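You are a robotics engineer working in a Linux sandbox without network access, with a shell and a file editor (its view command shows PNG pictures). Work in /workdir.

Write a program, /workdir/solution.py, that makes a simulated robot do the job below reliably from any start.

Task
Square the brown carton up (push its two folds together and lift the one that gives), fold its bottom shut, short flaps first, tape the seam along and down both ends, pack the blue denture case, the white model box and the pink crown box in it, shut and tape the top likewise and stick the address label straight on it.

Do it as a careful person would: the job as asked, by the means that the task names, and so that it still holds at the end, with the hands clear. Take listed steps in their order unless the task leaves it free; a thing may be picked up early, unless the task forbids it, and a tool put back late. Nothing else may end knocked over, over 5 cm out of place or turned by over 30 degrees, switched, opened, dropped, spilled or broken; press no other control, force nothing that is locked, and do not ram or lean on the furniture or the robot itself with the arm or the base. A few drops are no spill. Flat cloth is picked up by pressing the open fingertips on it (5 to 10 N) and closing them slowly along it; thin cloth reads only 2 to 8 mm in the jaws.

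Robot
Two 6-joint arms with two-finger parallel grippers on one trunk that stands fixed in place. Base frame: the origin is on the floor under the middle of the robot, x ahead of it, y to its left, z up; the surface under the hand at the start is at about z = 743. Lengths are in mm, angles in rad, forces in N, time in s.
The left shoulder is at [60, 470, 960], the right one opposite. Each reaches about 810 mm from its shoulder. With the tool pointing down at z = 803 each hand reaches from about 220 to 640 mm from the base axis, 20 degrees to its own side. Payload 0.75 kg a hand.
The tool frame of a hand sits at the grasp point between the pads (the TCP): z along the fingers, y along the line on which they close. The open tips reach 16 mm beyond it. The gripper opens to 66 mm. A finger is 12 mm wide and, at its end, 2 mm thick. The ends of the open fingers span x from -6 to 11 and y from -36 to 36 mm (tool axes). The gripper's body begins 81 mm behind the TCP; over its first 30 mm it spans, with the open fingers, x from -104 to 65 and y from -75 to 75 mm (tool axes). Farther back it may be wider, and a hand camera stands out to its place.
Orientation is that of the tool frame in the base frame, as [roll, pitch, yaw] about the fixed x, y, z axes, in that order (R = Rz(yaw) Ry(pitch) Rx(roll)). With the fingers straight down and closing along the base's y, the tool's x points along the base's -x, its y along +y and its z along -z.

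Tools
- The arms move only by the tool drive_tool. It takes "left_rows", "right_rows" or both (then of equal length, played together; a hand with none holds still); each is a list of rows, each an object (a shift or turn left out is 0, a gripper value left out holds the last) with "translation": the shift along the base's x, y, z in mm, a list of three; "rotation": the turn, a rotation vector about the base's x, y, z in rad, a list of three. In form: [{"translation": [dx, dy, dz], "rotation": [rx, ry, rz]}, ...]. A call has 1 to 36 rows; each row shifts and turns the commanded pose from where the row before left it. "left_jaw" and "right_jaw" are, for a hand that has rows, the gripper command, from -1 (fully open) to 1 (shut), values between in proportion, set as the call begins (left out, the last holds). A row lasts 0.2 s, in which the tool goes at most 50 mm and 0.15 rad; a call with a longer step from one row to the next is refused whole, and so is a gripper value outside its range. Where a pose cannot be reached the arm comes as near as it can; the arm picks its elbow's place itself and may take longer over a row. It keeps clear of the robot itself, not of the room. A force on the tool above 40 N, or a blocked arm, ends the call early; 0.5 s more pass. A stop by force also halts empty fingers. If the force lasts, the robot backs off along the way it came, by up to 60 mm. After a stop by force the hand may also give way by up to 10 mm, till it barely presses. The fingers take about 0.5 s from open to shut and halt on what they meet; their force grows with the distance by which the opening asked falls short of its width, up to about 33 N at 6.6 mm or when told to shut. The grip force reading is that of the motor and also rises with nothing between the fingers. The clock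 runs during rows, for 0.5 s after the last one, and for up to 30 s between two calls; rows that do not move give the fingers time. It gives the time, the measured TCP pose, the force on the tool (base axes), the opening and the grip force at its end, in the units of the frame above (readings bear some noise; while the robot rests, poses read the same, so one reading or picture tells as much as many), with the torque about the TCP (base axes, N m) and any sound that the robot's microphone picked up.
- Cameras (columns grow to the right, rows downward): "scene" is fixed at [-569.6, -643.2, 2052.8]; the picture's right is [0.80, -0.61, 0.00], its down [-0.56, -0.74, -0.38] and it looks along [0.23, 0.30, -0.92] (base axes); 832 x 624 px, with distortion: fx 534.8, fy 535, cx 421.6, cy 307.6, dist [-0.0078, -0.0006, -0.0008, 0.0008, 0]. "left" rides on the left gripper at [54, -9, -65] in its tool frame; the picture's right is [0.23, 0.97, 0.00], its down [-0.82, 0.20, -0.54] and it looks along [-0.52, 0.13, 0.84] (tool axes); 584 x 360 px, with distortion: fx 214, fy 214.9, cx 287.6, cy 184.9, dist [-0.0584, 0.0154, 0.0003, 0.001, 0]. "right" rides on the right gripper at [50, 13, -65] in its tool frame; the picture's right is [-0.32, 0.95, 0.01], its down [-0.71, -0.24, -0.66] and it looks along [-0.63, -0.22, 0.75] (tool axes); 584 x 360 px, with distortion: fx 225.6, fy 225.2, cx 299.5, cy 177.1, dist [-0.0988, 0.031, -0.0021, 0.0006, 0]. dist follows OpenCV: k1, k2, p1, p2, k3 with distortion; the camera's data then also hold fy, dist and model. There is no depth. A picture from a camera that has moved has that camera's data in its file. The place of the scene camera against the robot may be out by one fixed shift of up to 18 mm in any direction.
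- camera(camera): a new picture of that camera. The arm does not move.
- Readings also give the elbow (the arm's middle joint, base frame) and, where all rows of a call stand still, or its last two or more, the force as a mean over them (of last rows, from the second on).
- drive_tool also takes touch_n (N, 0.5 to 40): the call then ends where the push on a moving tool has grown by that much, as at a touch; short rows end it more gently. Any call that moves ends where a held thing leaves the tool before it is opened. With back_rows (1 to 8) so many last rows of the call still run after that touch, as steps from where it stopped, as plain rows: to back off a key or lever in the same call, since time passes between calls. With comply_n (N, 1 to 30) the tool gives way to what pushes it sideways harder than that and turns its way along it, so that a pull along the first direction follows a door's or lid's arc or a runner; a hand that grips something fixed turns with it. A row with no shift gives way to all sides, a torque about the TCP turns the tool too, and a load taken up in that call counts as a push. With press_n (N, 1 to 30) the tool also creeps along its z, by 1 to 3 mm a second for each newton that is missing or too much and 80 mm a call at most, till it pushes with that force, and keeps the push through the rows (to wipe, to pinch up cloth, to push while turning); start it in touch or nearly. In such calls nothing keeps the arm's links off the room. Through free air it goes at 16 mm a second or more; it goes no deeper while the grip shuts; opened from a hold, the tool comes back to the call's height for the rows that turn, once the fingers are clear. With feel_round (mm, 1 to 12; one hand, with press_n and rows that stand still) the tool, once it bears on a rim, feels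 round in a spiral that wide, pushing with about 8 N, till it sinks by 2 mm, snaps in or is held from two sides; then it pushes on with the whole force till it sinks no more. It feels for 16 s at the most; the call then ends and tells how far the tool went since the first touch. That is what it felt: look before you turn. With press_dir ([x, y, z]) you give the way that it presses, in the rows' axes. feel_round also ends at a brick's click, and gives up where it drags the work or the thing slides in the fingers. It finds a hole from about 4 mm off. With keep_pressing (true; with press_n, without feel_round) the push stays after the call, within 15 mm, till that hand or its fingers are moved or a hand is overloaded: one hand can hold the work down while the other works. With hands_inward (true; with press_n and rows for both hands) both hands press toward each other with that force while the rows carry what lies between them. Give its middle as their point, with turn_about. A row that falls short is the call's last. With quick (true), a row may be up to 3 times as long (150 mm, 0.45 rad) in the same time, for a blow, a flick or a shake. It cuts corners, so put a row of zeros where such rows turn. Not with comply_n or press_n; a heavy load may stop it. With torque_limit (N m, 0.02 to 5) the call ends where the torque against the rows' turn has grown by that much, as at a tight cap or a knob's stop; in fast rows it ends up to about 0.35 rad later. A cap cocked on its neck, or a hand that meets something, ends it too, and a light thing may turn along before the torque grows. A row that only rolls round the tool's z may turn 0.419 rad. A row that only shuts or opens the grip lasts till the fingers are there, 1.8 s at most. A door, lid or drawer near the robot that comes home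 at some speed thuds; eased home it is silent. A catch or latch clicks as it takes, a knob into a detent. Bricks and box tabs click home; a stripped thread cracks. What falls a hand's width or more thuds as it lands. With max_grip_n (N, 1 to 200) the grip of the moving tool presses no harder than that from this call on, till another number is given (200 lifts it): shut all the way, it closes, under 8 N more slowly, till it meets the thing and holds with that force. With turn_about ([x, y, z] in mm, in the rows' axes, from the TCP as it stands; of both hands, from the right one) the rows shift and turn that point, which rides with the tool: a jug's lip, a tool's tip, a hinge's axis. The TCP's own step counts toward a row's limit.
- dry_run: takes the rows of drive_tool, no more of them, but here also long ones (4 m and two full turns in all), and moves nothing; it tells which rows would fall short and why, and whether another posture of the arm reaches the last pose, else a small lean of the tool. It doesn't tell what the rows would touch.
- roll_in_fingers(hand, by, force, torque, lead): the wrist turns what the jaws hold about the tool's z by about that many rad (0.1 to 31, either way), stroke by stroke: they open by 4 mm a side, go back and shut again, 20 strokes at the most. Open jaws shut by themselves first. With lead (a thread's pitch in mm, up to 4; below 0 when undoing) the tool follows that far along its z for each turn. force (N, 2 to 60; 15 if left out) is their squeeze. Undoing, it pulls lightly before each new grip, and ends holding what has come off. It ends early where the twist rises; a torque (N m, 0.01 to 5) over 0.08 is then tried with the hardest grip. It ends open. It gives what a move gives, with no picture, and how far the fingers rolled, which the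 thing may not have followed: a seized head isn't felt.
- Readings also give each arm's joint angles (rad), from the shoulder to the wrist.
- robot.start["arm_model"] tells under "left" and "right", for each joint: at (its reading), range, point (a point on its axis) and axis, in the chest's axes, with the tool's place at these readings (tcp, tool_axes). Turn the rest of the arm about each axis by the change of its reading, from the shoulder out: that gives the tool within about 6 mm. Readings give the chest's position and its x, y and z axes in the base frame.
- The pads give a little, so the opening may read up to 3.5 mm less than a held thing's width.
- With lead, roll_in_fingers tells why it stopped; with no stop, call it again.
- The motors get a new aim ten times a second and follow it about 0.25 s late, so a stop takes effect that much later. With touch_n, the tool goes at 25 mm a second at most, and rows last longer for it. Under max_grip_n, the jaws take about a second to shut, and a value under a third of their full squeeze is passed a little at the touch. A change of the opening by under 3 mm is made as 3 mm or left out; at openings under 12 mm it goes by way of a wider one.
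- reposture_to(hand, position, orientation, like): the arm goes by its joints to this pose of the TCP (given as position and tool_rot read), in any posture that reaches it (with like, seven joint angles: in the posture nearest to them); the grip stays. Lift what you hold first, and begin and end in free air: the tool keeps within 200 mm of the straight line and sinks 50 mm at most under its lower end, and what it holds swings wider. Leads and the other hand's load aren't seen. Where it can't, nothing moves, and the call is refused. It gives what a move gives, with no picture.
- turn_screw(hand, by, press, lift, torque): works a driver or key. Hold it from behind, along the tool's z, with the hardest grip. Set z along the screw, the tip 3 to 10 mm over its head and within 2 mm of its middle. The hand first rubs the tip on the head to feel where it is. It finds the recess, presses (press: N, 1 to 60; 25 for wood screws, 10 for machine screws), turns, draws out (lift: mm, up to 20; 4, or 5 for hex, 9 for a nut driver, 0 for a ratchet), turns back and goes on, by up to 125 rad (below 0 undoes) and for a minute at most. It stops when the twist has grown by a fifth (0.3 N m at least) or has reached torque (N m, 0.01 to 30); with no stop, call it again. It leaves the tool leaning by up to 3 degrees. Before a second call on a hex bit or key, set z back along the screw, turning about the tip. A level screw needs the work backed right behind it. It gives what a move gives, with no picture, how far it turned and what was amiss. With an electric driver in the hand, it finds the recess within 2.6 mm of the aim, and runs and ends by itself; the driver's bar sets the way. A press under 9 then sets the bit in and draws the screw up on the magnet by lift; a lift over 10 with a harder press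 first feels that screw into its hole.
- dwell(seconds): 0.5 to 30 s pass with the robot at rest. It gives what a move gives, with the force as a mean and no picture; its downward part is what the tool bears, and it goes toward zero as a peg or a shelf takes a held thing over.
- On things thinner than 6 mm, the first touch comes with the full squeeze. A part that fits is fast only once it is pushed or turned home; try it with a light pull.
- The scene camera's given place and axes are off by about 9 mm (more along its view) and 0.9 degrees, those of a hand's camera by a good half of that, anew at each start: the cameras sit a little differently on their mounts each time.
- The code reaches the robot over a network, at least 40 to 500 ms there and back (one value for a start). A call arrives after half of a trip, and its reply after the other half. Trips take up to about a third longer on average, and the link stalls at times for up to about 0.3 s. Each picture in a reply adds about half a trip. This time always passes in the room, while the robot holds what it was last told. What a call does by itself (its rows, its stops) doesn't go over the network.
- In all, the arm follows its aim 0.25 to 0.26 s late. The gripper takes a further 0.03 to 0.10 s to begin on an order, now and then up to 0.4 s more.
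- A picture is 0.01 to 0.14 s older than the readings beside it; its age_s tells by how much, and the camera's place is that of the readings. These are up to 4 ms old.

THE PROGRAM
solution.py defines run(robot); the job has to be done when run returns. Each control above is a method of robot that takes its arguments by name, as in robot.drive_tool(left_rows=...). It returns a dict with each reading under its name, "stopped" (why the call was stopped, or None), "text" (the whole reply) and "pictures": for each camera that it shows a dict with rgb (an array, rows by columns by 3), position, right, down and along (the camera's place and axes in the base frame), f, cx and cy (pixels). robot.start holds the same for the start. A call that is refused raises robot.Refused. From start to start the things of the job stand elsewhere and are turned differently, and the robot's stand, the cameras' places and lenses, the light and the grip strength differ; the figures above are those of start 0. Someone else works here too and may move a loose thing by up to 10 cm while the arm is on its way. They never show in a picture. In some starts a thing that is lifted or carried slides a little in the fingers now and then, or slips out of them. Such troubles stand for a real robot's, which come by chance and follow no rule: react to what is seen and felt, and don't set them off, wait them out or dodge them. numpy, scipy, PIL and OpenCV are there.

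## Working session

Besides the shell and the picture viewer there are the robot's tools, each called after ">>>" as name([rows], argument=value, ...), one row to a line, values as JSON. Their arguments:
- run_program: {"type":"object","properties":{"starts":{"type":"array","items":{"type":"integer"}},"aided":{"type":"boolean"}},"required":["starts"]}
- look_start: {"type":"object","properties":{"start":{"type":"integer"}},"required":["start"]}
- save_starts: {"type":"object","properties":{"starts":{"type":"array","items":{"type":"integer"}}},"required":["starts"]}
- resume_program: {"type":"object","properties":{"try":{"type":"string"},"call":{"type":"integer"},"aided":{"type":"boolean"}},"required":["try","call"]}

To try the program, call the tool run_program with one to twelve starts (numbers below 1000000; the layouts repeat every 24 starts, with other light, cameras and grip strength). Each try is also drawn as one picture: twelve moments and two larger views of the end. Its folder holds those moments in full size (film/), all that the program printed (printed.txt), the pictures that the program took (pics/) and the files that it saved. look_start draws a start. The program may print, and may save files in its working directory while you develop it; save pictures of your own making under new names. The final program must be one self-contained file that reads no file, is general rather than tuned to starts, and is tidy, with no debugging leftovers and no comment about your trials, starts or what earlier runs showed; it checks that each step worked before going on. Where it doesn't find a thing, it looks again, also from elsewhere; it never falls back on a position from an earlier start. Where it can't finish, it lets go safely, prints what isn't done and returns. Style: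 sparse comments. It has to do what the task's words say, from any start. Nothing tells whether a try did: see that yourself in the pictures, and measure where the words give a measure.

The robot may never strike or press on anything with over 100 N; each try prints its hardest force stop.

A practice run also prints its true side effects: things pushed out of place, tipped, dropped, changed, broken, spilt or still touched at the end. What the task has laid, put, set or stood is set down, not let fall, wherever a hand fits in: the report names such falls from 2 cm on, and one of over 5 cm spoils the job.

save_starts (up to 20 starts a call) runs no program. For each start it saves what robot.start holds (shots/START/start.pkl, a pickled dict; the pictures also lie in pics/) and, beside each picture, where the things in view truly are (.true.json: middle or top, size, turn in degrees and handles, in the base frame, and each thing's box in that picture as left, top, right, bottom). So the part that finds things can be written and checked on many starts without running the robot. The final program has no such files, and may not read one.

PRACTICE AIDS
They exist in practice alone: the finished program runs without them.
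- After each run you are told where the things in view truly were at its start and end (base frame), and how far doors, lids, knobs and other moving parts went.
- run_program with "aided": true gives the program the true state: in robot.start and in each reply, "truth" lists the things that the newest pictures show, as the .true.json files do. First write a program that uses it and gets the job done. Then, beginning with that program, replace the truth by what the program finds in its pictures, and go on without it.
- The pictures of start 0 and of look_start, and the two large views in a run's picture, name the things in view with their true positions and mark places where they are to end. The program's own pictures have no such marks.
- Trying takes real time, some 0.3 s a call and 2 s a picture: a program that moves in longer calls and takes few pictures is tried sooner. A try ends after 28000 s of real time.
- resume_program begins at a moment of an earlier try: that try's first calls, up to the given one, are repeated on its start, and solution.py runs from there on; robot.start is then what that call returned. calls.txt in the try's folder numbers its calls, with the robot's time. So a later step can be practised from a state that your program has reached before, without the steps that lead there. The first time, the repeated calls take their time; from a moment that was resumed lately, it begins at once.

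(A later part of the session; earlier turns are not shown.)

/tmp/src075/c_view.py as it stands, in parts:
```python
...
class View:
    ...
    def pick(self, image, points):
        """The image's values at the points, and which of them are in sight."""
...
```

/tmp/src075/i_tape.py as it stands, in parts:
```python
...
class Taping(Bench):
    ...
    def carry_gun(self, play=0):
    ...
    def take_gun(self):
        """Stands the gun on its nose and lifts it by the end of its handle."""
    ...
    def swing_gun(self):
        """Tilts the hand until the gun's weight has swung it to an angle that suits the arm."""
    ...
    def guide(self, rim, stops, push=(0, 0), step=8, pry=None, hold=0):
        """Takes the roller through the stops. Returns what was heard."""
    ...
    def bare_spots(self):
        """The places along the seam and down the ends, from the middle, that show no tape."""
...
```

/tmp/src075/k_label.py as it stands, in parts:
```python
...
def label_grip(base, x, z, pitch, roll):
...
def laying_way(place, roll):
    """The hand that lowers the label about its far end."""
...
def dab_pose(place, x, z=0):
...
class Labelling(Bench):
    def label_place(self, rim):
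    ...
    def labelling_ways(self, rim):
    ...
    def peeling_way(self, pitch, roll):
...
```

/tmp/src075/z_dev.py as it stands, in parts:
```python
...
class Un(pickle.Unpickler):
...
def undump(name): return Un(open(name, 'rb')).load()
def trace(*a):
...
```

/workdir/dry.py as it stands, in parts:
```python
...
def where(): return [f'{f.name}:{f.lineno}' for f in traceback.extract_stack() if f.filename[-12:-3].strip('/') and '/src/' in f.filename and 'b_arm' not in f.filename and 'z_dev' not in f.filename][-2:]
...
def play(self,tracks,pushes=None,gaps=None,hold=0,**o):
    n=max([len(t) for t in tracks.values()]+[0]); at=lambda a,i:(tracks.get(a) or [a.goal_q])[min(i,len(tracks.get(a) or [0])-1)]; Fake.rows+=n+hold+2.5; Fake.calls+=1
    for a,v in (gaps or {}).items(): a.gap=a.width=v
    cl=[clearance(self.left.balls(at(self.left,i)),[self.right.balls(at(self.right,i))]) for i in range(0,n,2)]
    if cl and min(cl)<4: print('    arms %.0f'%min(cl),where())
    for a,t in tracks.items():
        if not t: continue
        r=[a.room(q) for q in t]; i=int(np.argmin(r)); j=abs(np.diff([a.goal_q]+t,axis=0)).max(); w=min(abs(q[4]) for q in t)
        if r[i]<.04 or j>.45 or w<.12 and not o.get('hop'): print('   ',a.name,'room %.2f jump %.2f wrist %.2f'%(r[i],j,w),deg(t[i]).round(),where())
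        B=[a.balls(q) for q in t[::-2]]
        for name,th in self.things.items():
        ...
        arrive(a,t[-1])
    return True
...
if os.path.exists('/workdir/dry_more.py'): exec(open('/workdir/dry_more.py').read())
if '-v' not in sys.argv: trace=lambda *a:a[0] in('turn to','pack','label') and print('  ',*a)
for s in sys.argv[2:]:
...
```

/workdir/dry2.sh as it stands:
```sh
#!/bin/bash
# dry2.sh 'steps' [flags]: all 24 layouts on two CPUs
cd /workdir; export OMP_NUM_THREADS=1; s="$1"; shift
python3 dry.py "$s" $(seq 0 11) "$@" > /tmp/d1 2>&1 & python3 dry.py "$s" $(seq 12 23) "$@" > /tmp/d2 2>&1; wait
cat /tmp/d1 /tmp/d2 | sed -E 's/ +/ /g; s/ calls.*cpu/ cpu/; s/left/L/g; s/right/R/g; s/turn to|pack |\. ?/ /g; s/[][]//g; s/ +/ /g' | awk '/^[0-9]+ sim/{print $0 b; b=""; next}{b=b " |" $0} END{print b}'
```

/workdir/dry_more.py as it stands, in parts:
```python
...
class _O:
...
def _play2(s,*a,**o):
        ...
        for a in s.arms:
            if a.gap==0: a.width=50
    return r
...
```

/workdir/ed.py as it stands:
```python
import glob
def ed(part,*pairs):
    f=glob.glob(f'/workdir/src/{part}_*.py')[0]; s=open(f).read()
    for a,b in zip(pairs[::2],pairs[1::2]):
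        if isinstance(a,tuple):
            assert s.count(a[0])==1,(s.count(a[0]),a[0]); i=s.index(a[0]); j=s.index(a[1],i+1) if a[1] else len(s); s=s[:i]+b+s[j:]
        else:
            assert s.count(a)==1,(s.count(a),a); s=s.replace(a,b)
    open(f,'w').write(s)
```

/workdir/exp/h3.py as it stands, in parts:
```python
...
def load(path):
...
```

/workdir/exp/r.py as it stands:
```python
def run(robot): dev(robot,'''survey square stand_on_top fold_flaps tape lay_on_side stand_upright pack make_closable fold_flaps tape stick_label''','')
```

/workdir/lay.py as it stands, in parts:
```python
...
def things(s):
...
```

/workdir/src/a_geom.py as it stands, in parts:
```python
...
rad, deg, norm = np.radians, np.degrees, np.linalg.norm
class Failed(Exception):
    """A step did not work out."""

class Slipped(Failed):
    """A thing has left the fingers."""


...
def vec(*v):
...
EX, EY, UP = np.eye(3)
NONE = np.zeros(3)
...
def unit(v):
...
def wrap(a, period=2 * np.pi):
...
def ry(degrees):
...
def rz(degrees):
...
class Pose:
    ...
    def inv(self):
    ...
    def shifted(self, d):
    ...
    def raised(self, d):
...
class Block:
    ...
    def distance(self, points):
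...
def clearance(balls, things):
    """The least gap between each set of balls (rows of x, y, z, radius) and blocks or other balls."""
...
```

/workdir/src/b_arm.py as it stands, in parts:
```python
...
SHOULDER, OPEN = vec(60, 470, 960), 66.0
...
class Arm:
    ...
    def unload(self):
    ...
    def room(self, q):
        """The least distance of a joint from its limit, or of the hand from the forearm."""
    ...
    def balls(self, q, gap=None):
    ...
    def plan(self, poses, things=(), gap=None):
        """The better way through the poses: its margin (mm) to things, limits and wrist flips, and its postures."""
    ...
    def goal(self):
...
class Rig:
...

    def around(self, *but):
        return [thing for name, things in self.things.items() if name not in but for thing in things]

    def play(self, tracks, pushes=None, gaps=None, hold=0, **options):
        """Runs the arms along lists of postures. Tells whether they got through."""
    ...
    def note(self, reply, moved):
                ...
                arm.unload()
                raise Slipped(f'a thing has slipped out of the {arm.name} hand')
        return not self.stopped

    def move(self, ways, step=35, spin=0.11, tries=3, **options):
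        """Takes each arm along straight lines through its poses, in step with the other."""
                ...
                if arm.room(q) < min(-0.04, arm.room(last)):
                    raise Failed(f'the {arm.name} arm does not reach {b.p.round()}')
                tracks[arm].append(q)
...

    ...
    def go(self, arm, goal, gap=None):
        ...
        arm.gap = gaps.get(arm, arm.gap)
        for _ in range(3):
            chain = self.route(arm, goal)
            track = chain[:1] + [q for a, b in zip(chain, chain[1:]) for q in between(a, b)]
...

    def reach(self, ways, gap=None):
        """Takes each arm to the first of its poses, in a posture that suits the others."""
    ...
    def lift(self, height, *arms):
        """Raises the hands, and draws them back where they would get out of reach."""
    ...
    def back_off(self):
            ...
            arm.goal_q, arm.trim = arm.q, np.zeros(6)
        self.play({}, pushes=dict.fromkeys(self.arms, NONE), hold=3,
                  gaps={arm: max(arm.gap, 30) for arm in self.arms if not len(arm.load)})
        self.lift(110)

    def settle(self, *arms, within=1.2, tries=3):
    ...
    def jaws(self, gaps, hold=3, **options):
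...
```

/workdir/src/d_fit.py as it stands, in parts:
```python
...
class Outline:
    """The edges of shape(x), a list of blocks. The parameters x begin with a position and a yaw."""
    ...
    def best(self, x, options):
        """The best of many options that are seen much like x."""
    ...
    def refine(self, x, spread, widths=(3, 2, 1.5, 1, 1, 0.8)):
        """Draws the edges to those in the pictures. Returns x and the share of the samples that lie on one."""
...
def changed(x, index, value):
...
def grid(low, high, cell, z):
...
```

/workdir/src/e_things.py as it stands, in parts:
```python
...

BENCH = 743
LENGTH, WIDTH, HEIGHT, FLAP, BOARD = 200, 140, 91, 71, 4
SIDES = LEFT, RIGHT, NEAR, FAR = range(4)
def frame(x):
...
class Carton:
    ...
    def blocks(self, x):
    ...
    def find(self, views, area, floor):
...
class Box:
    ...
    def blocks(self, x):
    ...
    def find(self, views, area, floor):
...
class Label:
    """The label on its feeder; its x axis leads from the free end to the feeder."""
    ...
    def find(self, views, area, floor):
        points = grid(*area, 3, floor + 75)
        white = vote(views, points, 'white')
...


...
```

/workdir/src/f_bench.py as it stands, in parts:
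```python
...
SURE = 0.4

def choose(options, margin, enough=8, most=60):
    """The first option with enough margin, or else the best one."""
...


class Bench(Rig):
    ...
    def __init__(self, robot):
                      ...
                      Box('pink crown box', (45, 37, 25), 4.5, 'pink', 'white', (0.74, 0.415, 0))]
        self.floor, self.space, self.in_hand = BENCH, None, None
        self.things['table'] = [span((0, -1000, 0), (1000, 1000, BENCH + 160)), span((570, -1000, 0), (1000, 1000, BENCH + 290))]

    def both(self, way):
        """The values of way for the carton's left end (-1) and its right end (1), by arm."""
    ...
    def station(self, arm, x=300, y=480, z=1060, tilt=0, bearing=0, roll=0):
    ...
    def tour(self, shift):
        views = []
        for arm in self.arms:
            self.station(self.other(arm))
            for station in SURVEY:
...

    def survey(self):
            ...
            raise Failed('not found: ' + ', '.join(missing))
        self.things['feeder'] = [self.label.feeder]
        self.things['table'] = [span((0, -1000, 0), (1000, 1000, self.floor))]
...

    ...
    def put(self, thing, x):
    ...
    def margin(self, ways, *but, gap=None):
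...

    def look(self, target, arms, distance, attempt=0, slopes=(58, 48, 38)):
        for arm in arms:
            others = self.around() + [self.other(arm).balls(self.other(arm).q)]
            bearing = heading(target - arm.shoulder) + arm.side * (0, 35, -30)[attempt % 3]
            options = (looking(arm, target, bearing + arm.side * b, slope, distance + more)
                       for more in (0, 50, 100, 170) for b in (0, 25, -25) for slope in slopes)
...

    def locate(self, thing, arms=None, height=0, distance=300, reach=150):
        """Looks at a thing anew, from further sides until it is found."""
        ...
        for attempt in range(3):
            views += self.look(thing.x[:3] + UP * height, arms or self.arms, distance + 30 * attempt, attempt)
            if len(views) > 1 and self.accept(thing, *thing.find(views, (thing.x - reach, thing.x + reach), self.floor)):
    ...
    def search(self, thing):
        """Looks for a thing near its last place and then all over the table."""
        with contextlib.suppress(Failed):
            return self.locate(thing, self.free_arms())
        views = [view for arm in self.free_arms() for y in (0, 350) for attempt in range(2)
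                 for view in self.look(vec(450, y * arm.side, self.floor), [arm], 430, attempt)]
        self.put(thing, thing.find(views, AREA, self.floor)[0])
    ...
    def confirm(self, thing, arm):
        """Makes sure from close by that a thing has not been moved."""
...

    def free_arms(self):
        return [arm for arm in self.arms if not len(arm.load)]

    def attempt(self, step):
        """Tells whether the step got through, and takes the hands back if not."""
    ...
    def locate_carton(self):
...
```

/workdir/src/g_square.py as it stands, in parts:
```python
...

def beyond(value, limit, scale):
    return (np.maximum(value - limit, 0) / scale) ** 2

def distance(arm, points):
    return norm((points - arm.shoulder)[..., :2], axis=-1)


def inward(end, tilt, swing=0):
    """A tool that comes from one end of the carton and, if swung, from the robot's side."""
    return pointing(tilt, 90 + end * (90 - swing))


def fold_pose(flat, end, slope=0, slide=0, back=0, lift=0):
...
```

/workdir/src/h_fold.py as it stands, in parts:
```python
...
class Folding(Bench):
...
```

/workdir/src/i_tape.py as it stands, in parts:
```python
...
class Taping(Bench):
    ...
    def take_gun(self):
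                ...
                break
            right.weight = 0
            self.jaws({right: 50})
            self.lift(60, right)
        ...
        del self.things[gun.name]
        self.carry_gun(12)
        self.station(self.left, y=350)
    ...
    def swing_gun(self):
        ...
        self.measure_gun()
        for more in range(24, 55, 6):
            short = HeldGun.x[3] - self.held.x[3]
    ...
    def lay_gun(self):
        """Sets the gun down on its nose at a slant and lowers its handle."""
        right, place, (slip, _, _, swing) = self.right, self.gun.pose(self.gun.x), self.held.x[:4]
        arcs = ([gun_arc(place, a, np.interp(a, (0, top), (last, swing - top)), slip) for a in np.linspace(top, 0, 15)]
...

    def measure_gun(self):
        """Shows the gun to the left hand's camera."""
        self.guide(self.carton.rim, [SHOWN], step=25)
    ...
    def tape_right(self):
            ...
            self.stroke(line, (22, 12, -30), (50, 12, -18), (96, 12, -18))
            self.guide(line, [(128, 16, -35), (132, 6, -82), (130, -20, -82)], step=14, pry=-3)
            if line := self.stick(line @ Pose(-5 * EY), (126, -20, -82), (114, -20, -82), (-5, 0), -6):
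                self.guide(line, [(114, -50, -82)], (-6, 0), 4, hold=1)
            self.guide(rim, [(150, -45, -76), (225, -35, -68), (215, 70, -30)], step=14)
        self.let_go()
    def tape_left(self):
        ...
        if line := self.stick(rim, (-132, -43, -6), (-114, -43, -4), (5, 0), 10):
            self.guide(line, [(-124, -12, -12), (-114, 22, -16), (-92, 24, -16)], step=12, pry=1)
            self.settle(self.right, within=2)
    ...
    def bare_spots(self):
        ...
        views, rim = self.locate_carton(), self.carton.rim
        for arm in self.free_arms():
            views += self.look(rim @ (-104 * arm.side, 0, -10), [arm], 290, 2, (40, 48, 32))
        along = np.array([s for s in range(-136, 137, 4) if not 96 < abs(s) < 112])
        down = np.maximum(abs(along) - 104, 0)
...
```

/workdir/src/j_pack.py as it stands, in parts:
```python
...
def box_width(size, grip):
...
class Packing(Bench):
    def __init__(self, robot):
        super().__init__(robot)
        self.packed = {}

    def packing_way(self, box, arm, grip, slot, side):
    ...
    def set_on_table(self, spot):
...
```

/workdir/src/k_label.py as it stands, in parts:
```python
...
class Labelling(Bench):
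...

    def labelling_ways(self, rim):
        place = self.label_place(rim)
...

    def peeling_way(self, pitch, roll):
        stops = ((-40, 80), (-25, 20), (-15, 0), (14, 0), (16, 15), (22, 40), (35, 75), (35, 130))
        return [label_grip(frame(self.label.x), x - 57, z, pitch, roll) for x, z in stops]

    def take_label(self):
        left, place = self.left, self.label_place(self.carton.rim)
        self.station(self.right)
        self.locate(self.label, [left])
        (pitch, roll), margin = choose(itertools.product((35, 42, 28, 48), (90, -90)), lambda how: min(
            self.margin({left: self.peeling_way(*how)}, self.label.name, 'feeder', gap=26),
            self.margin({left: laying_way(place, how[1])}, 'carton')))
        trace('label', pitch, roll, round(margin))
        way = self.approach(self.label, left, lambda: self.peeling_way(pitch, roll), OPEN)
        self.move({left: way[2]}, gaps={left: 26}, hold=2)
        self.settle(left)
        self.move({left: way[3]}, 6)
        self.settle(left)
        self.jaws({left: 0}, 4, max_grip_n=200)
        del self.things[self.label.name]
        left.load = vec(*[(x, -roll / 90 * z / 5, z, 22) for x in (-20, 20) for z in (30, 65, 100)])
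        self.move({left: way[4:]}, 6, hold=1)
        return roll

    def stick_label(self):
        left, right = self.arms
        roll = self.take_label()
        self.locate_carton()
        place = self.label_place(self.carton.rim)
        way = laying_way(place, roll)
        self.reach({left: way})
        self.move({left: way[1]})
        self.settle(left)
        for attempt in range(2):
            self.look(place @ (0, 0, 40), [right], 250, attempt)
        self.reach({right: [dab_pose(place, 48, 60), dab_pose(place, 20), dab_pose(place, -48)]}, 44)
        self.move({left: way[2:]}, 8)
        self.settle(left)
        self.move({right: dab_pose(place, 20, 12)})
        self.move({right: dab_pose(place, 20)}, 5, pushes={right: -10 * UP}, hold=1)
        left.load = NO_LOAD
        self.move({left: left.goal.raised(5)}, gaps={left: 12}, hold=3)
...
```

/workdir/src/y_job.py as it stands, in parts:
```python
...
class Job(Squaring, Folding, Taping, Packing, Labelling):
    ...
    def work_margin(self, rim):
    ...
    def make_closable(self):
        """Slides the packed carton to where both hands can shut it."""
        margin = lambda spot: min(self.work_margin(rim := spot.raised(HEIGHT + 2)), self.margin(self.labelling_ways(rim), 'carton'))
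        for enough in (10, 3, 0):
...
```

View /workdir/v/a.png

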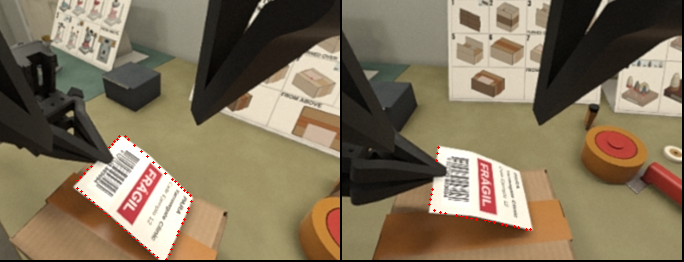

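```bash
cd /workdir && export OMP_NUM_THREADS=1; sed -n '1,26p' src/a_geom.py; cat > /tmp/e.py <<'E'
from ed import ed
ed('k',('    def labelling_ways',None),'''    def peeling_way(self, pitch, roll):
        stops = ((-40, 80), (-25, 20), (-15, 0), (14, 0), (16, 15), (22, 40), (35, 75), (35, 130))
        return [label_grip(frame(self.label.x), x - 57, z, pitch, roll) for x, z in stops]

    def plan_label(self, rim):
        """The pitch and roll of the hand that takes the label from the feeder to the shut carton, and their margin."""
        place, shut = self.label_place(rim), Block(rim.raised(-HEIGHT / 2), (LENGTH + 8, WIDTH + 8, HEIGHT))
        around = self.around(self.label.name, 'feeder', 'carton') + [shut]
        return choose(itertools.product((35, 42, 28, 48), (90, -90)), lambda how: min(
            self.left.plan(self.peeling_way(*how), around, 26)[0], self.margin({self.left: laying_way(place, how[1])}, 'carton', gap=0)))

    def take_label(self, pitch, roll):
        left = self.left
        self.reach({left: self.peeling_way(pitch, roll)}, OPEN)
        self.move({left: self.peeling_way(pitch, roll)[1]})
        self.confirm(self.label, left)
        way = self.peeling_way(pitch, roll)
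        self.move({left: way[2]}, gaps={left: 26}, hold=2)
        self.settle(left)
        self.move({left: way[3]}, 6)
        self.settle(left)
        self.jaws({left: 0}, 4, max_grip_n=200)
        del self.things[self.label.name]
        left.load = vec(*[(x, -roll / 90 * z / 5, z, 22) for x in (-20, 20) for z in (30, 65, 100)])
        self.move({left: way[4:]}, 6, hold=1)

    def straightened(self, place):
        """The place at which to aim so that the label, as it is seen to sit in the fingers, comes to lie straight."""
        shape = lambda x: [frame(x) @ Pose(R=ry(x[4]) @ rz(x[5])) @ block for block in Label.blocks(vec(43, 0, 0, 0))]
        x, views = vec(*self.left.pose @ (2.5, 0, 16), place.yaw, 35, 0), []
        for attempt in range(3):
            views += self.look(place @ (0, 0, 40), [self.right], 250, attempt)
            outline = Outline(shape, x, views, step=5)
            options = [x + vec(*place.R @ (0.8 * out, side, -0.6 * out), 0, pitch, turn) for out in (-6, 0, 6) for side in (-6, 0, 6)
                       for pitch in range(-12, 13, 4) for turn in range(-24, 25, 3)]
            seen, share = outline.refine(outline.best(x, options), (5, 5, 5, 0, 5, 5))
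            trace('held label', (seen - x).round(), round(share, 2))
            if attempt and share > SURE:
                return place.shifted((x[:3] - seen[:3]) * (1, 1, 0)) @ Pose(-43 * EX, rz(-seen[5])) @ Pose(43 * EX)
        self.left.unload()
        raise Failed('the label is not in the hand')

    def lay_label(self):
        left, right = self.arms
        (pitch, roll), margin = self.plan_label(self.carton.rim)
        trace('label', pitch, roll, round(margin))
        self.station(right)
        if not len(left.load):
            self.locate(self.label, [left])
            self.take_label(pitch, roll)
        self.locate_carton()
        place = self.label_place(self.carton.rim)
        self.reach({left: laying_way(place, roll)})
        self.move({left: laying_way(place, roll)[1]})
        way = laying_way(self.straightened(place), roll)
        self.reach({right: [dab_pose(place, 48, 60), dab_pose(place, 20), dab_pose(place, -48)]}, 44)
        self.move({left: way[1]})
        self.settle(left)
        self.move({left: way[2:]}, 8)
        self.move({right: dab_pose(place, 20, 12)})
        self.move({right: dab_pose(place, 20)}, 5, pushes={right: -10 * UP}, hold=1)
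        left.unload()
        self.move({left: left.goal.raised(5)}, gaps={left: 12}, hold=3)
        self.move({left: left.goal.shifted(place.R @ (-35, 0, 0))}, 6)
        self.move({left: left.goal.shifted(place.R @ (-70, 0, 70))}, 15)
        for x in (0, -24, -48, 48):
            self.move({right: [right.goal.raised(14), dab_pose(place, x, 14)]}, 14, pushes={right: NONE})
            self.move({right: dab_pose(place, x)}, 5, pushes={right: -8 * UP}, hold=1)
        self.lift(80, right)

    def stick_label(self):
        for _ in range(3):
            self.attempt(self.lay_label)
            if not len(self.left.load):
                views, rim = self.locate_carton() + self.look(self.carton.rim.p, self.arms, 280), self.carton.rim
                x, share = self.label.find(views, (rim.p - 120, rim.p + 120), rim.p[2] + 3 - FEEDER)
                trace('label at', (rim.inv() @ x[:3]).round(), round(wrap(x[3] - rim.yaw, 180), 1), round(share, 2))
                if share > SURE:
                    if abs(wrap(x[3] - rim.yaw, 180)) > 8:
                        raise Failed('the label is askew')
                    return
        raise Failed('the label does not get onto the carton')
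''')
ed('e','''points = grid(*area, 3, floor + 75)''','''points = grid(*area, 3, floor + FEEDER)''','BENCH = 743\n','BENCH, FEEDER = 743, 75\n')
ed('i',('''        for _ in range(3):
            way = self.approach''','''        self.carry_gun(12)'''),'''        self.reach({right: plan()}, 46)
        for above in (45, 26):
            self.move({right: plan()[2].raised(above)})
            self.confirm(gun, right)
        way = plan()
        for pose in (way[2].raised(26), way[2]):
            self.move({right: pose}, 10)
            self.settle(right)
        self.jaws({right: 0}, 4, max_grip_n=200)
        if not 15 < right.width < 30:
            self.jaws({right: 50})
            raise Failed('the fingers have missed the tape gun')
        del self.things[gun.name]
        right.least_width = 15
        for right.weight, part in ((3, way[3:7]), (0, way[7:-1]), (4.5, way[-1:])):
            self.move({right: part}, 18, hold=1)
''','range(24, 55, 6)','range(27, 55, 5)',
'''self.right, self.gun.pose(self.gun.x), self.held.x[:4]''','''self.right, self.gun.pose(self.gun_home), self.held.x[:4]''',
('''        right.weight = 0
        self.jaws({right: 46})''','''
    def measure_gun'''),'''        right.unload()
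        self.jaws({right: 46})
        self.lift(50, right)
        self.put(self.gun, self.gun_home)
''',
('''            self.guide(line, [(128, 16''','''            self.guide(rim, [(150'''),'''            self.guide(line, [(128, 16, -35), (132, 6, -82)], step=14, pry=-3)
            line = line @ Pose(-5 * EY)
            for z in (-24, -42, -60):
                self.guide(line, [(128, z, -82)])
                self.settle(self.right, within=2)
                self.guide(line, [(114, z, -82)], (-5, 0), 6, -6, 3)
                trace('wall', z, round(self.right.lag @ rim.R[:, 0]), self.heard)
                if self.right.lag @ rim.R[:, 0] < 3 or z == -60:
                    break
                self.guide(line, [(128, z, -82)], pry=-3)
            self.guide(line, [(114, max(z - 36, -76), -82)], (-6, 0), 4, hold=1)
''',
'''            self.guide(line, [(-124, -12, -12), (-114, 22, -16)''','''            self.guide(line, [(-114, -10, -6)], (5, 0), 4, hold=1)
            trace('up', self.heard)
            self.guide(line, [(-124, -2, -12), (-114, 22, -16)''',
('''        along = np.array([s for''',None),'''        along = np.array([s for s in range(-144, 145, 4) if not 96 < abs(s) < 112])
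        down = np.maximum(abs(along) - 104, 0)
        path = np.column_stack([np.clip(along, -104, 104), 0 * along, -down])
        normals = np.where(down[:, None] > 0, np.sign(along)[:, None] * EX, UP) @ rim.R.T
        votes = 0
        for view in views:
            tone, seen = view.pick(view.tone, rim @ (path + vec(-12, -6, 6, 12, -44, -36, 36, 44)[:, None, None] * EY))
            warmth, facing = tone[..., 1:].sum(-1), (unit(view.pose.p - rim @ path) * normals).sum(1)
            votes += seen.all(0) * np.maximum(facing, 0) ** 2 * (warmth[:4].mean(0) - warmth[4:].mean(0) - 0.2)
        self.carton.taped = (votes[abs(along) < 100] > 0).mean() > 0.15
        return along[votes <= 0]

    def tape_ends(self, ends):
        if not len(self.right.load):
            self.take_gun()
        for end in ends:
            self.swing_gun()
            self.locate_carton()
            (self.tape_right if end > 0 else self.tape_left)()
            if not self.carton.taped:
                trace('bare', self.bare_spots())
            if not self.carton.taped:
                raise Failed('the tape does not take')

    def put_gun_away(self):
        self.attempt(self.measure_gun)
        if len(self.right.load):
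            self.attempt(self.lay_gun)

    def tape(self):
        ends = [1, -1]
        for _ in range(7):
            if self.attempt(lambda: self.tape_ends(ends)):
                self.put_gun_away()
            if not len(self.right.load):
                self.search(self.gun)
                bare = self.bare_spots()
                trace('bare', bare)
                ends = [end for end in (1, -1) if (end * (bare - 30) > 0).any()]
                if not ends:
                    return
        raise Failed('the tape does not cover the seam')

''')
ed('f','''self.floor, self.space, self.in_hand = BENCH, None, None''','''self.floor, self.space, self.gun_home = BENCH, None, None''',
'''        self.things['feeder'] =''','''        self.gun_home = self.gun.x
        self.things['feeder'] =''')
ed('j','''        self.packed = {}
''','''        self.packed, self.in_hand = {}, None
''')
ed('b','''        self.play({}, pushes=dict.fromkeys(self.arms, NONE), hold=3,''','''        for arm in self.free_arms():
            arm.unload()
        self.play({}, pushes=dict.fromkeys(self.arms, NONE), hold=3,''','''
                  gaps={arm: max(arm.gap, 30) for arm in self.arms if not len(arm.load)})''',''' gaps={arm: max(arm.gap, 40) for arm in self.free_arms()})''',
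'''    def around(self''','''    def free_arms(self):
        return [arm for arm in self.arms if not len(arm.load)]

    def around(self''','raise Slipped(','raise Failed(')
ed('f',('    def free_arms','    def attempt'),'')
ed('a',('class Slipped','def '),'')
ed('y','''min(self.work_margin(rim := spot.raised(HEIGHT + 2)), self.margin(self.labelling_ways(rim), 'carton'))''','''min(self.work_margin(spot.raised(HEIGHT + 2)), 2 * self.plan_label(spot.raised(HEIGHT + 2))[1])''')
E
python3 /tmp/e.py; sed -n '14,26p' src/a_geom.py; cat prep2.py; ls data | tr '\n' ' '
```

```text
"""Sets up a flat carton, tapes its bottom, packs three things, tapes its top and labels it."""
import contextlib
import copy
import itertools
from functools import cached_property

import cv2
import numpy as np
from scipy import ndimage, sparse
from scipy.sparse.csgraph import connected_components, shortest_path
from scipy.spatial import ConvexHull
from scipy.spatial.distance import cdist
from scipy.spatial.transform import Rotation

rad, deg, norm = np.radians, np.degrees, np.linalg.norm


class Failed(Exception):
    """A step did not work out."""


class Slipped(Failed):
    """A thing has left the fingers."""


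# ---------------------------------------------------------------- geometry

rad, deg, norm = np.radians, np.degrees, np.linalg.norm


class Failed(Exception):
    """A step did not work out."""


def vec(*v):
    return np.array(v, float)


EX, EY, UP = np.eye(3)
"""data/sN.pkl -> data/jN.pkl (a Job after its survey)"""
exec(open('env.py').read())
for s in sys.argv[1:]:
    rig,views,T,P=undump(f'data/s{s}.pkl')
    class F: start=pickle.load(open(f'shots/{s}/start.pkl','rb'))
    job=Job(F); job.left,job.right=job.arms=rig.arms; job.tour=lambda k:views[2:]; calibrate=lambda *a:P; V=View; View=lambda r,a,p:views[a.side<0]
    job.survey(); View=V; del job.tour; job.robot=None; dump(job,f'data/j{s}.pkl')
j0.pkl j1.pkl j10.pkl j11.pkl j12.pkl j13.pkl j14.pkl j15.pkl j16.pkl j17.pkl j18.pkl j19.pkl j2.pkl j20.pkl j21.pkl j22.pkl j23.pkl j3.pkl j4.pkl j5.pkl j6.pkl j7.pkl j8.pkl j9.pkl s0.pkl s1.pkl s10.pkl s11.pkl s14.pkl s17.pkl s2.pkl s20.pkl s3.pkl s4.pkl s5.pkl s6.pkl s7.pkl s8.pkl s9.pkl 
```

```bash
cd /workdir && export OMP_NUM_THREADS=1; cat > /tmp/e.py <<'E'
from ed import ed
ed('a','''def vec(*v)''','''# ---------------------------------------------------------------- geometry

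def vec(*v)''')
ed('z','''def undump(name): return Un(open(name, 'rb')).load()''','''def undump(name):
    o = Un(open(name, 'rb')).load(); job = o[0] if isinstance(o, tuple) else o
    if isinstance(job, Job) and not hasattr(job, 'gun_home'):
        job.gun_home, job.in_hand = job.gun.x, None; job.packed = {b: vec(39 * s, 0, 0) for b, s in getattr(job, 'packed', {}).items()}
        for a in job.arms: a.least_width = -1
        for b, (s, r, p, d) in zip(job.boxes, (((83,57,38),8,(.625,.425,0),(3,4,2)),((78,54,46),0,(1,.3,.35),0),((45,37,25),4.5,(.74,.415,0),(0,1,2)))):
            b.size, b.radius, b.patch, b.tumbled, b.upright = vec(*s), r, p, False, True; b.x[4:] += d
    return o''')
ed('y','''                self.locate_carton()
''','''                self.locate_carton()

    def finish(self):
        """Puts down what the hands still hold and takes them clear."""
        if self.gun.name not in self.things and len(self.right.load):
            self.put_gun_away()
        for box in self.boxes:
            self.put_back(box)
        for arm in self.arms:
            self.attempt(lambda: self.station(arm))
        self.attempt(lambda: self.jaws(self.both(lambda e: OPEN)))


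def run(robot):
    job = Job(robot)
    stages = [('find the things', job.survey), ('square the carton up', job.square),
              ('fold the bottom shut', job.stand_on_top, job.fold_flaps), ('tape the bottom', job.tape),
              ('pack the three things', job.lay_on_side, job.stand_upright, job.pack),
              ('fold the top shut', job.make_closable, job.fold_flaps), ('tape the top', job.tape),
              ('stick the label on', job.stick_label)]
    try:
        while stages:
            for step in stages[0][1:]:
                step()
            del stages[0]
    except (Failed, robot.Refused) as trouble:
        print(f'Stopped: {trouble}. Not done: {", ".join(stage[0] for stage in stages)}.')
    job.finish()
''')
ed('j','''    def recover(self, box):
        """Puts back a box that is still in the hand, or finds out where it has got to."""
        if len(self.free_arms()) < 2:
            self.attempt(lambda: self.set_on_table(frame(box.x)))
''','''    def put_back(self, box):
        if self.in_hand and self.in_hand[0] is box and len(self.in_hand[1].load):
            self.attempt(lambda: self.set_on_table(frame(box.x)))

    def recover(self, box):
        """Puts back a box that is still in the hand, or finds out where it has got to."""
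        self.put_back(box)
        self.in_hand = None
''','''        arm.unload()
        self.jaws({arm: min''','''        self.in_hand = None
        arm.unload()
        self.jaws({arm: min''')
E
python3 /tmp/e.py; sed -i 's/if a.gap==0: a.width=50/if a.gap==0: a.width=getattr(s,"ww",50)/' dry_more.py; cat >> dry_more.py <<'E'
_pu=Packing.pick_up
def pu(s,b,a,g): s.ww=box_width(b.x[4:],g); _pu(s,b,a,g)
Packing.pick_up=pu
_O.best=lambda s,x,o:x
_lf=Label.find
Label.find=lambda s,v,a,f:(changed(s.x,3,job.carton.x[3]) if f>job.floor+5 else s.x,1)
E
sed -i "s/a\[0\] in('turn to','pack','label')/a[0] in('turn to','label','trouble')+('pack',)*('-p' in sys.argv)/" dry.py; time ./dry2.sh "$(cut -d' ' -f2- ALL) finish" > /tmp/dry.txt; cut -c1-420 /tmp/dry.txt
```

```text
0 sim 425s cpu 3 1 | L room 0 03 jump 0 04 wrist 0 37 -64 68 45 -18 21 23 '<lambda>:131', 'unfold:112' | 360 -180 -88 4 | L room 0 25 jump 0 60 wrist 0 36 -68 56 71 -16 -27 59 '<lambda>:65', 'clamp:74' | FAILED tape the work is out of reach of the L arm 'tape:243', 'search:144', 'locate:132', 'look:125', 'reach:320'
1 sim 436s cpu 2 4 | 360 -120 -76 8 | L room 0 37 jump 0 46 wrist 0 48 -68 49 86 -16 -34 58 '<lambda>:65', 'clamp:74' | L room 0 37 jump 0 47 wrist 0 30 -58 27 84 -22 32 33 'attempt:155', 'fold_short_flaps:97' | FAILED tape the work is out of reach of the L arm 'tape:243', 'search:144', 'locate:132', 'look:125', 'reach:320'
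2 sim 1221s cpu 10 1 | 400 -100 -82 10 | 380 -100 -76 10 | 380 -200 -82 10 | slide 380 -100 -76 16 | L room 0 39 jump 0 45 wrist 0 31 -54 34 89 143 -23 -128 'attempt:155', 'fold_short_flaps:97' | L room 0 18 jump 0 48 wrist 0 35 -56 38 79 163 -36 -148 'attempt:155', 'fold_short_flaps:100' | label 35 90 40
3 sim 1254s cpu 18 6 | 380 -100 -76 12 | 380 -100 -94 -53 | 360 -140 -94 5 | R room 0 03 jump 0 24 wrist 0 90 70 68 32 -28 71 77 'pack_box:200', 'pick_up:105' | R room 0 02 jump 0 01 wrist 1 24 70 69 32 -28 71 77 'pack_box:200', 'pick_up:105' | slide 360 -80 -82 17 | label 35 90 23
4 sim 426s cpu 2 3 | 440 -120 -82 10 | FAILED tape the work is out of reach of the L arm 'tape:243', 'search:144', 'locate:132', 'look:125', 'reach:320'
5 sim 433s cpu 2 3 | 440 -120 -82 9 | FAILED tape the work is out of reach of the L arm 'tape:243', 'search:144', 'locate:132', 'look:125', 'reach:320'
6 sim 427s cpu 3 4 | 320 -220 -88 5 | FAILED tape the work is out of reach of the L arm 'tape:243', 'search:144', 'locate:132', 'look:125', 'reach:320'
7 sim 430s cpu 2 9 | 380 -120 -82 11 | FAILED tape the work is out of reach of the L arm 'tape:243', 'search:144', 'locate:132', 'look:125', 'reach:320'
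8 sim 1192s cpu 18 9 | 400 -100 -76 9 | 400 -80 -70 -52 | 380 0 -94 0 | slide 360 -120 -94 -19 | slide 360 -120 -94 -19 | slide 360 -120 -94 -19 | label 35 90 32
9 sim 1271s cpu 9 9 | 400 -120 -82 15 | 380 -120 -88 13 | 360 -180 -94 10 | slide 380 -100 -82 21 | label 35 90 30
10 sim 1099s cpu 6 6 | 400 -100 -82 11 | 400 -100 -82 13 | 400 0 -82 9 | slide 420 -80 -76 18 | label 35 90 25
11 sim 440s cpu 2 5 | 320 -160 -88 12 | L room 0 33 jump 0 53 wrist 0 40 -68 51 81 -3 -31 49 '<lambda>:65', 'clamp:74' | FAILED tape the work is out of reach of the L arm 'tape:243', 'search:144', 'locate:132', 'look:125', 'reach:320'
12 sim 436s cpu 3 0 | 380 -160 -88 10 | FAILED tape the work is out of reach of the L arm 'tape:243', 'search:144', 'locate:132', 'look:125', 'reach:320'
13 sim 423s cpu 2 6 | 360 -100 -76 14 | FAILED tape the work is out of reach of the L arm 'tape:243', 'search:144', 'locate:132', 'look:125', 'reach:320'
14 sim 1201s cpu 11 4 | 400 -120 -82 13 | L room -0 03 jump 0 05 wrist 1 34 -61 57 9 0 82 -0 'locate:132', 'look:125' | L room -0 01 jump 0 06 wrist 1 31 -61 55 12 0 81 -0 'locate:132', 'look:125' | 360 -120 -82 10 | 340 -140 -82 9 | slide 360 -80 -82 16 | L room -0 03 jump 0 05 wrist 1 32 -61 57 9 0 82 -0 'locate:132', 'look:125' | L room -0 01 jump 0 07 wrist 1 41 -61 55 13 0 82 -0 'locate:132', 'look:125' | label 
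15 sim 1197s cpu 11 9 | 380 -100 -76 14 | 380 -60 -88 8 | 360 -180 -82 10 | label 35 90 31
16 sim 438s cpu 2 9 | 380 -180 -82 11 | L room 0 33 jump 0 52 wrist 0 41 -68 51 81 -3 -31 48 '<lambda>:65', 'clamp:74' | FAILED tape the work is out of reach of the L arm 'tape:243', 'search:144', 'locate:132', 'look:125', 'reach:320'
17 sim 426s cpu 2 6 | 380 -140 -82 20 | FAILED tape the work is out of reach of the L arm 'tape:243', 'search:144', 'locate:132', 'look:125', 'reach:320'
18 sim 1239s cpu 11 4 | 340 -100 -82 14 | L room 0 03 jump 0 05 wrist 1 33 -60 51 20 0 76 -0 'locate:132', 'look:125' | 360 -140 -82 9 | 320 -140 -82 10 | slide 360 -100 -82 17 | L room 0 03 jump 0 05 wrist 1 32 -60 51 20 0 76 -0 'locate:132', 'look:125' | label 35 90 39
19 sim 427s cpu 2 3 | 400 -100 -76 9 | FAILED tape the work is out of reach of the L arm 'tape:243', 'search:144', 'locate:132', 'look:125', 'reach:320'
20 sim 432s cpu 3 2 | 380 -160 -82 16 | FAILED tape the work is out of reach of the L arm 'tape:243', 'search:144', 'locate:132', 'look:125', 'reach:320'
21 sim 1227s cpu 18 0 | 380 -100 -82 11 | 380 -60 -88 5 | 340 -160 -82 7 | slide 380 -80 -82 -61 | label 35 90 12
22 sim 1104s cpu 13 6 | 400 -80 -76 13 | 360 -40 -94 2 | 360 0 -82 -5 | slide 360 -80 -82 -26 | label 35 90 24
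23 sim 1234s cpu 10 0 | 420 -120 -82 14 | 400 -120 -76 8 | 400 -220 -82 10 | slide 400 -120 -88 19 | label 35 90 32

real	1m34.191s
user	2m56.293s
sys	0m0.466s
```

```bash
cd /workdir && export OMP_NUM_THREADS=1; cat > /tmp/e.py <<'E'
from ed import ed
ed('f','''    def look(self, target, arms, distance, attempt=0, slopes=(58, 48, 38)):
        for arm in arms:''','''    def look(self, target, arms, away, attempt=0, slopes=(58, 48, 38)):
        arms = [arm for arm in arms if distance(arm, target) < 850] or arms[:1]
        for arm in arms:''','slope, distance + more)','slope, away + more)','height=0, distance=300','height=0, away=300','distance + 30 * attempt','away + 30 * attempt',
'def choose(','''def distance(arm, points):
    return norm((points - arm.shoulder)[..., :2], axis=-1)


def beyond(value, limit, scale):
    return (np.maximum(value - limit, 0) / scale) ** 2


def choose(''','''            return self.locate(thing, self.free_arms())
        views''','''            return self.locate(thing)
        views''','''        return self.locate(thing, self.free_arms())

    def confirm''','''        return self.locate(thing)

    def confirm''','''        views = []
        for attempt in range(3):
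            views += self.look(thing.x[:3] + UP * height, arms or self.arms,''','''        views, arms = [], arms or [min(self.free_arms(), key=lambda arm: distance(arm, thing.x[:3]))]
        for attempt in range(3):
            views += self.look(thing.x[:3] + UP * height, arms,''')
ed('g',('def beyond','def inward'),'')
ed('k','self.locate(self.label, [left])','self.locate(self.label, [left])')
E
python3 /tmp/e.py; cat >> dry_more.py <<'E'
_cl=Folding.clamp
def cl(s,ways):
    for a,w in ways.items():
        m,tr=a.plan(w,s.around('carton'),60)
        if m<3:
            r=[a.room(q) for q in tr]; B=[a.balls(q,60) for q in tr]
            print('   CL',a.name,'room',round(min(r)*100),'at',int(np.argmin(r)),[(k[:5],round(v.min()),f'{v.argmin()}/{len(v)}') for k in s.things if k!='carton' and (v:=clearance(B,s.things[k])).min()<3])
    _cl(s,ways)
Folding.clamp=cl
E
sed -i 's/j>.45/j>.65/; s/r\[i\]<.04/r[i]<.02/' dry.py; time ./dry2.sh "$(cut -d' ' -f2- ALL) finish" > /tmp/dry.txt; sed 's/sim.*cpu [0-9]* [0-9]//; s/label 35 90/l/' /tmp/dry.txt | cut -c1-320
```

```text
0  | 360 -180 -88 4 | 360 -180 -82 12 | 380 -200 -82 10 | slide 360 -80 -82 15 | label 48 -90 8
1  | 360 -120 -76 8 | 340 -160 -94 8 | 380 -220 -82 9 | slide 360 -100 -82 18 | l 9
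2  | 400 -100 -82 10 | 380 -100 -76 10 | 380 -200 -82 10 | slide 380 -100 -76 16 | l 40
3  | 380 -100 -76 12 | 380 -100 -94 -53 | 360 -140 -94 5 | slide 360 -80 -82 17 | l 23
4  | 440 -120 -82 10 | 420 -140 -82 9 | 400 -180 -94 10 | slide 420 -120 -82 22 | l 33
5  | 440 -120 -82 9 | 420 -120 -88 8 | 420 -240 -82 9 | slide 420 -160 -94 -62 | CL R room 28 at 12 ('tape ', -15, '8/17') | l 10
6  | 320 -220 -88 5 | 320 -80 -88 8 | 400 -260 -82 3 | slide 360 -140 -88 8 | label 35 -90 4
7  | 380 -120 -82 11 | 380 -160 -82 4 | 400 -220 -70 5 | slide 380 -100 -94 -48 | CL R room 19 at 3 ('tape ', -12, '3/17') | slide 380 -100 -82 22 | l 18
8  | 400 -100 -76 9 | 400 -80 -70 -52 | 380 0 -94 0 | CL L room 34 at 13 ('stand', 1, '2/17'), ('white', 0, '13/17') | CL R room 33 at 5 ('tape ', 0, '13/17') | slide 360 -120 -94 -19 | CL R room 46 at 12 ('tape ', -5, '9/17') | slide 360 -120 -94 -19 | slide 360 -120 -94 -19 | l 32
9  | 400 -120 -82 15 | 380 -120 -88 13 | 360 -180 -94 10 | slide 380 -100 -82 21 | l 30
10  | 400 -100 -82 11 | 400 -100 -82 13 | 400 0 -82 9 | slide 420 -80 -76 18 | l 25
11  | 320 -160 -88 12 | 360 -220 -82 5 | 400 -240 -82 7 | slide 340 -80 -82 -66 | CL R room 27 at 3 ('tape ', -16, '2/17') | slide 320 -100 -82 5 | label 35 -90 4
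12  | 380 -160 -88 10 | 340 -220 -88 3 | 380 -220 -70 8 | slide 360 -180 -82 18 | label 35 -90 12
13  | 360 -100 -76 14 | 380 -140 -76 9 | 340 -160 -70 10 | slide 360 -100 -82 17 | l 34
14  | 400 -120 -82 13 | 360 -120 -82 10 | 340 -140 -82 9 | slide 360 -80 -82 16 | l 37
15  | 380 -100 -76 14 | 380 -60 -88 8 | 360 -180 -82 10 | l 31
16  | 380 -180 -82 11 | 380 -220 -88 3 | 400 -220 -82 5 | slide 360 -80 -82 17 | l 33
17  | 380 -140 -82 20 | 380 -140 -88 10 | 340 -200 -94 7 | slide 360 -120 -94 -26 | CL R room 46 at 3 ('tape ', -7, '8/17') | slide 360 -120 -82 6 | CL R room 45 at 12 ('tape ', 2, '2/17') | label 48 -90 8
18  | 340 -100 -82 14 | 360 -140 -82 9 | 320 -140 -82 10 | slide 360 -100 -82 17 | l 39
19  | 400 -100 -76 9 | 380 -120 -76 10 | 400 -220 -82 10 | slide 380 -100 -82 -61 | CL R room 33 at 3 ('tape ', -15, '7/17') | l 14
20  | 380 -160 -82 16 | 380 -140 -76 8 | 380 -220 -82 8 | slide 360 -100 -82 15 | l 31
21  | 380 -100 -82 11 | 380 -60 -88 5 | 340 -160 -82 7 | slide 380 -80 -82 -61 | CL R room 41 at 3 ('tape ', -15, '8/17') | l 12
22  | 400 -80 -76 13 | 360 -40 -94 2 | 360 0 -82 -5 | CL L room 42 at 2 ('blue ', -1, '14/17'), ('white', -2, '14/17') | CL R room 28 at 13 ('tape ', -5, '14/17') | slide 360 -80 -82 -26 | CL R room 27 at 12 ('tape ', -7, '7/17') | l 24
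23  | 420 -120 -82 14 | 400 -120 -76 8 | 400 -220 -82 10 | slide 400 -120 -88 19 | l 32

real	2m38.529s
user	5m14.213s
sys	0m0.486s
```

```bash
cd /workdir && cat ALL && wc -l src/* && cat go.sh mk.sh dry2.sh && ls runs | tail -5
```

```text
survey square stand_on_top fold_flaps tape lay_on_side stand_upright pack make_closable fold_flaps tape stick_label
   203 src/a_geom.py
   365 src/b_arm.py
    99 src/base0.py
   178 src/c_view.py
   130 src/d_fit.py
   207 src/e_things.py
   175 src/f_bench.py
   128 src/g_square.py
   175 src/h_fold.py
   250 src/i_tape.py
   224 src/j_pack.py
   103 src/k_label.py
    95 src/y_job.py
    88 src/z_dev.py
  2420 total
#!/bin/sh
# go.sh 'steps' [state] : builds a dev solution
cd /workdir; ( [ -f exp/more.py ] && cat exp/more.py; echo "def run(robot): dev(robot,'''$1''','$2')" ) > exp/r.py; ./mk.sh r
#!/bin/sh
# mk.sh [exp]: builds solution.py from src/[a-y]_*.py (+ dev harness and an experiment)
cd /workdir; cat src/[a-y]_*.py > solution.py
[ -n "$1" ] && cat src/z_dev.py exp/$1.py >> solution.py
python3 -m py_compile solution.py
#!/bin/bash
# dry2.sh 'steps' [flags]: all 24 layouts on two CPUs
cd /workdir; export OMP_NUM_THREADS=1; s="$1"; shift
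python3 dry.py "$s" $(seq 0 11) "$@" > /tmp/d1 2>&1 & python3 dry.py "$s" $(seq 12 23) "$@" > /tmp/d2 2>&1; wait
cat /tmp/d1 /tmp/d2 | sed -E 's/ +/ /g; s/ calls.*cpu/ cpu/; s/left/L/g; s/right/R/g; s/turn to|pack |\. ?/ /g; s/[][]//g; s/ +/ /g' | awk '/^[0-9]+ sim/{print $0 b; b=""; next}{b=b " |" $0} END{print b}'
075_start12
075_start14
075_start3
075_start4
075_start9
```

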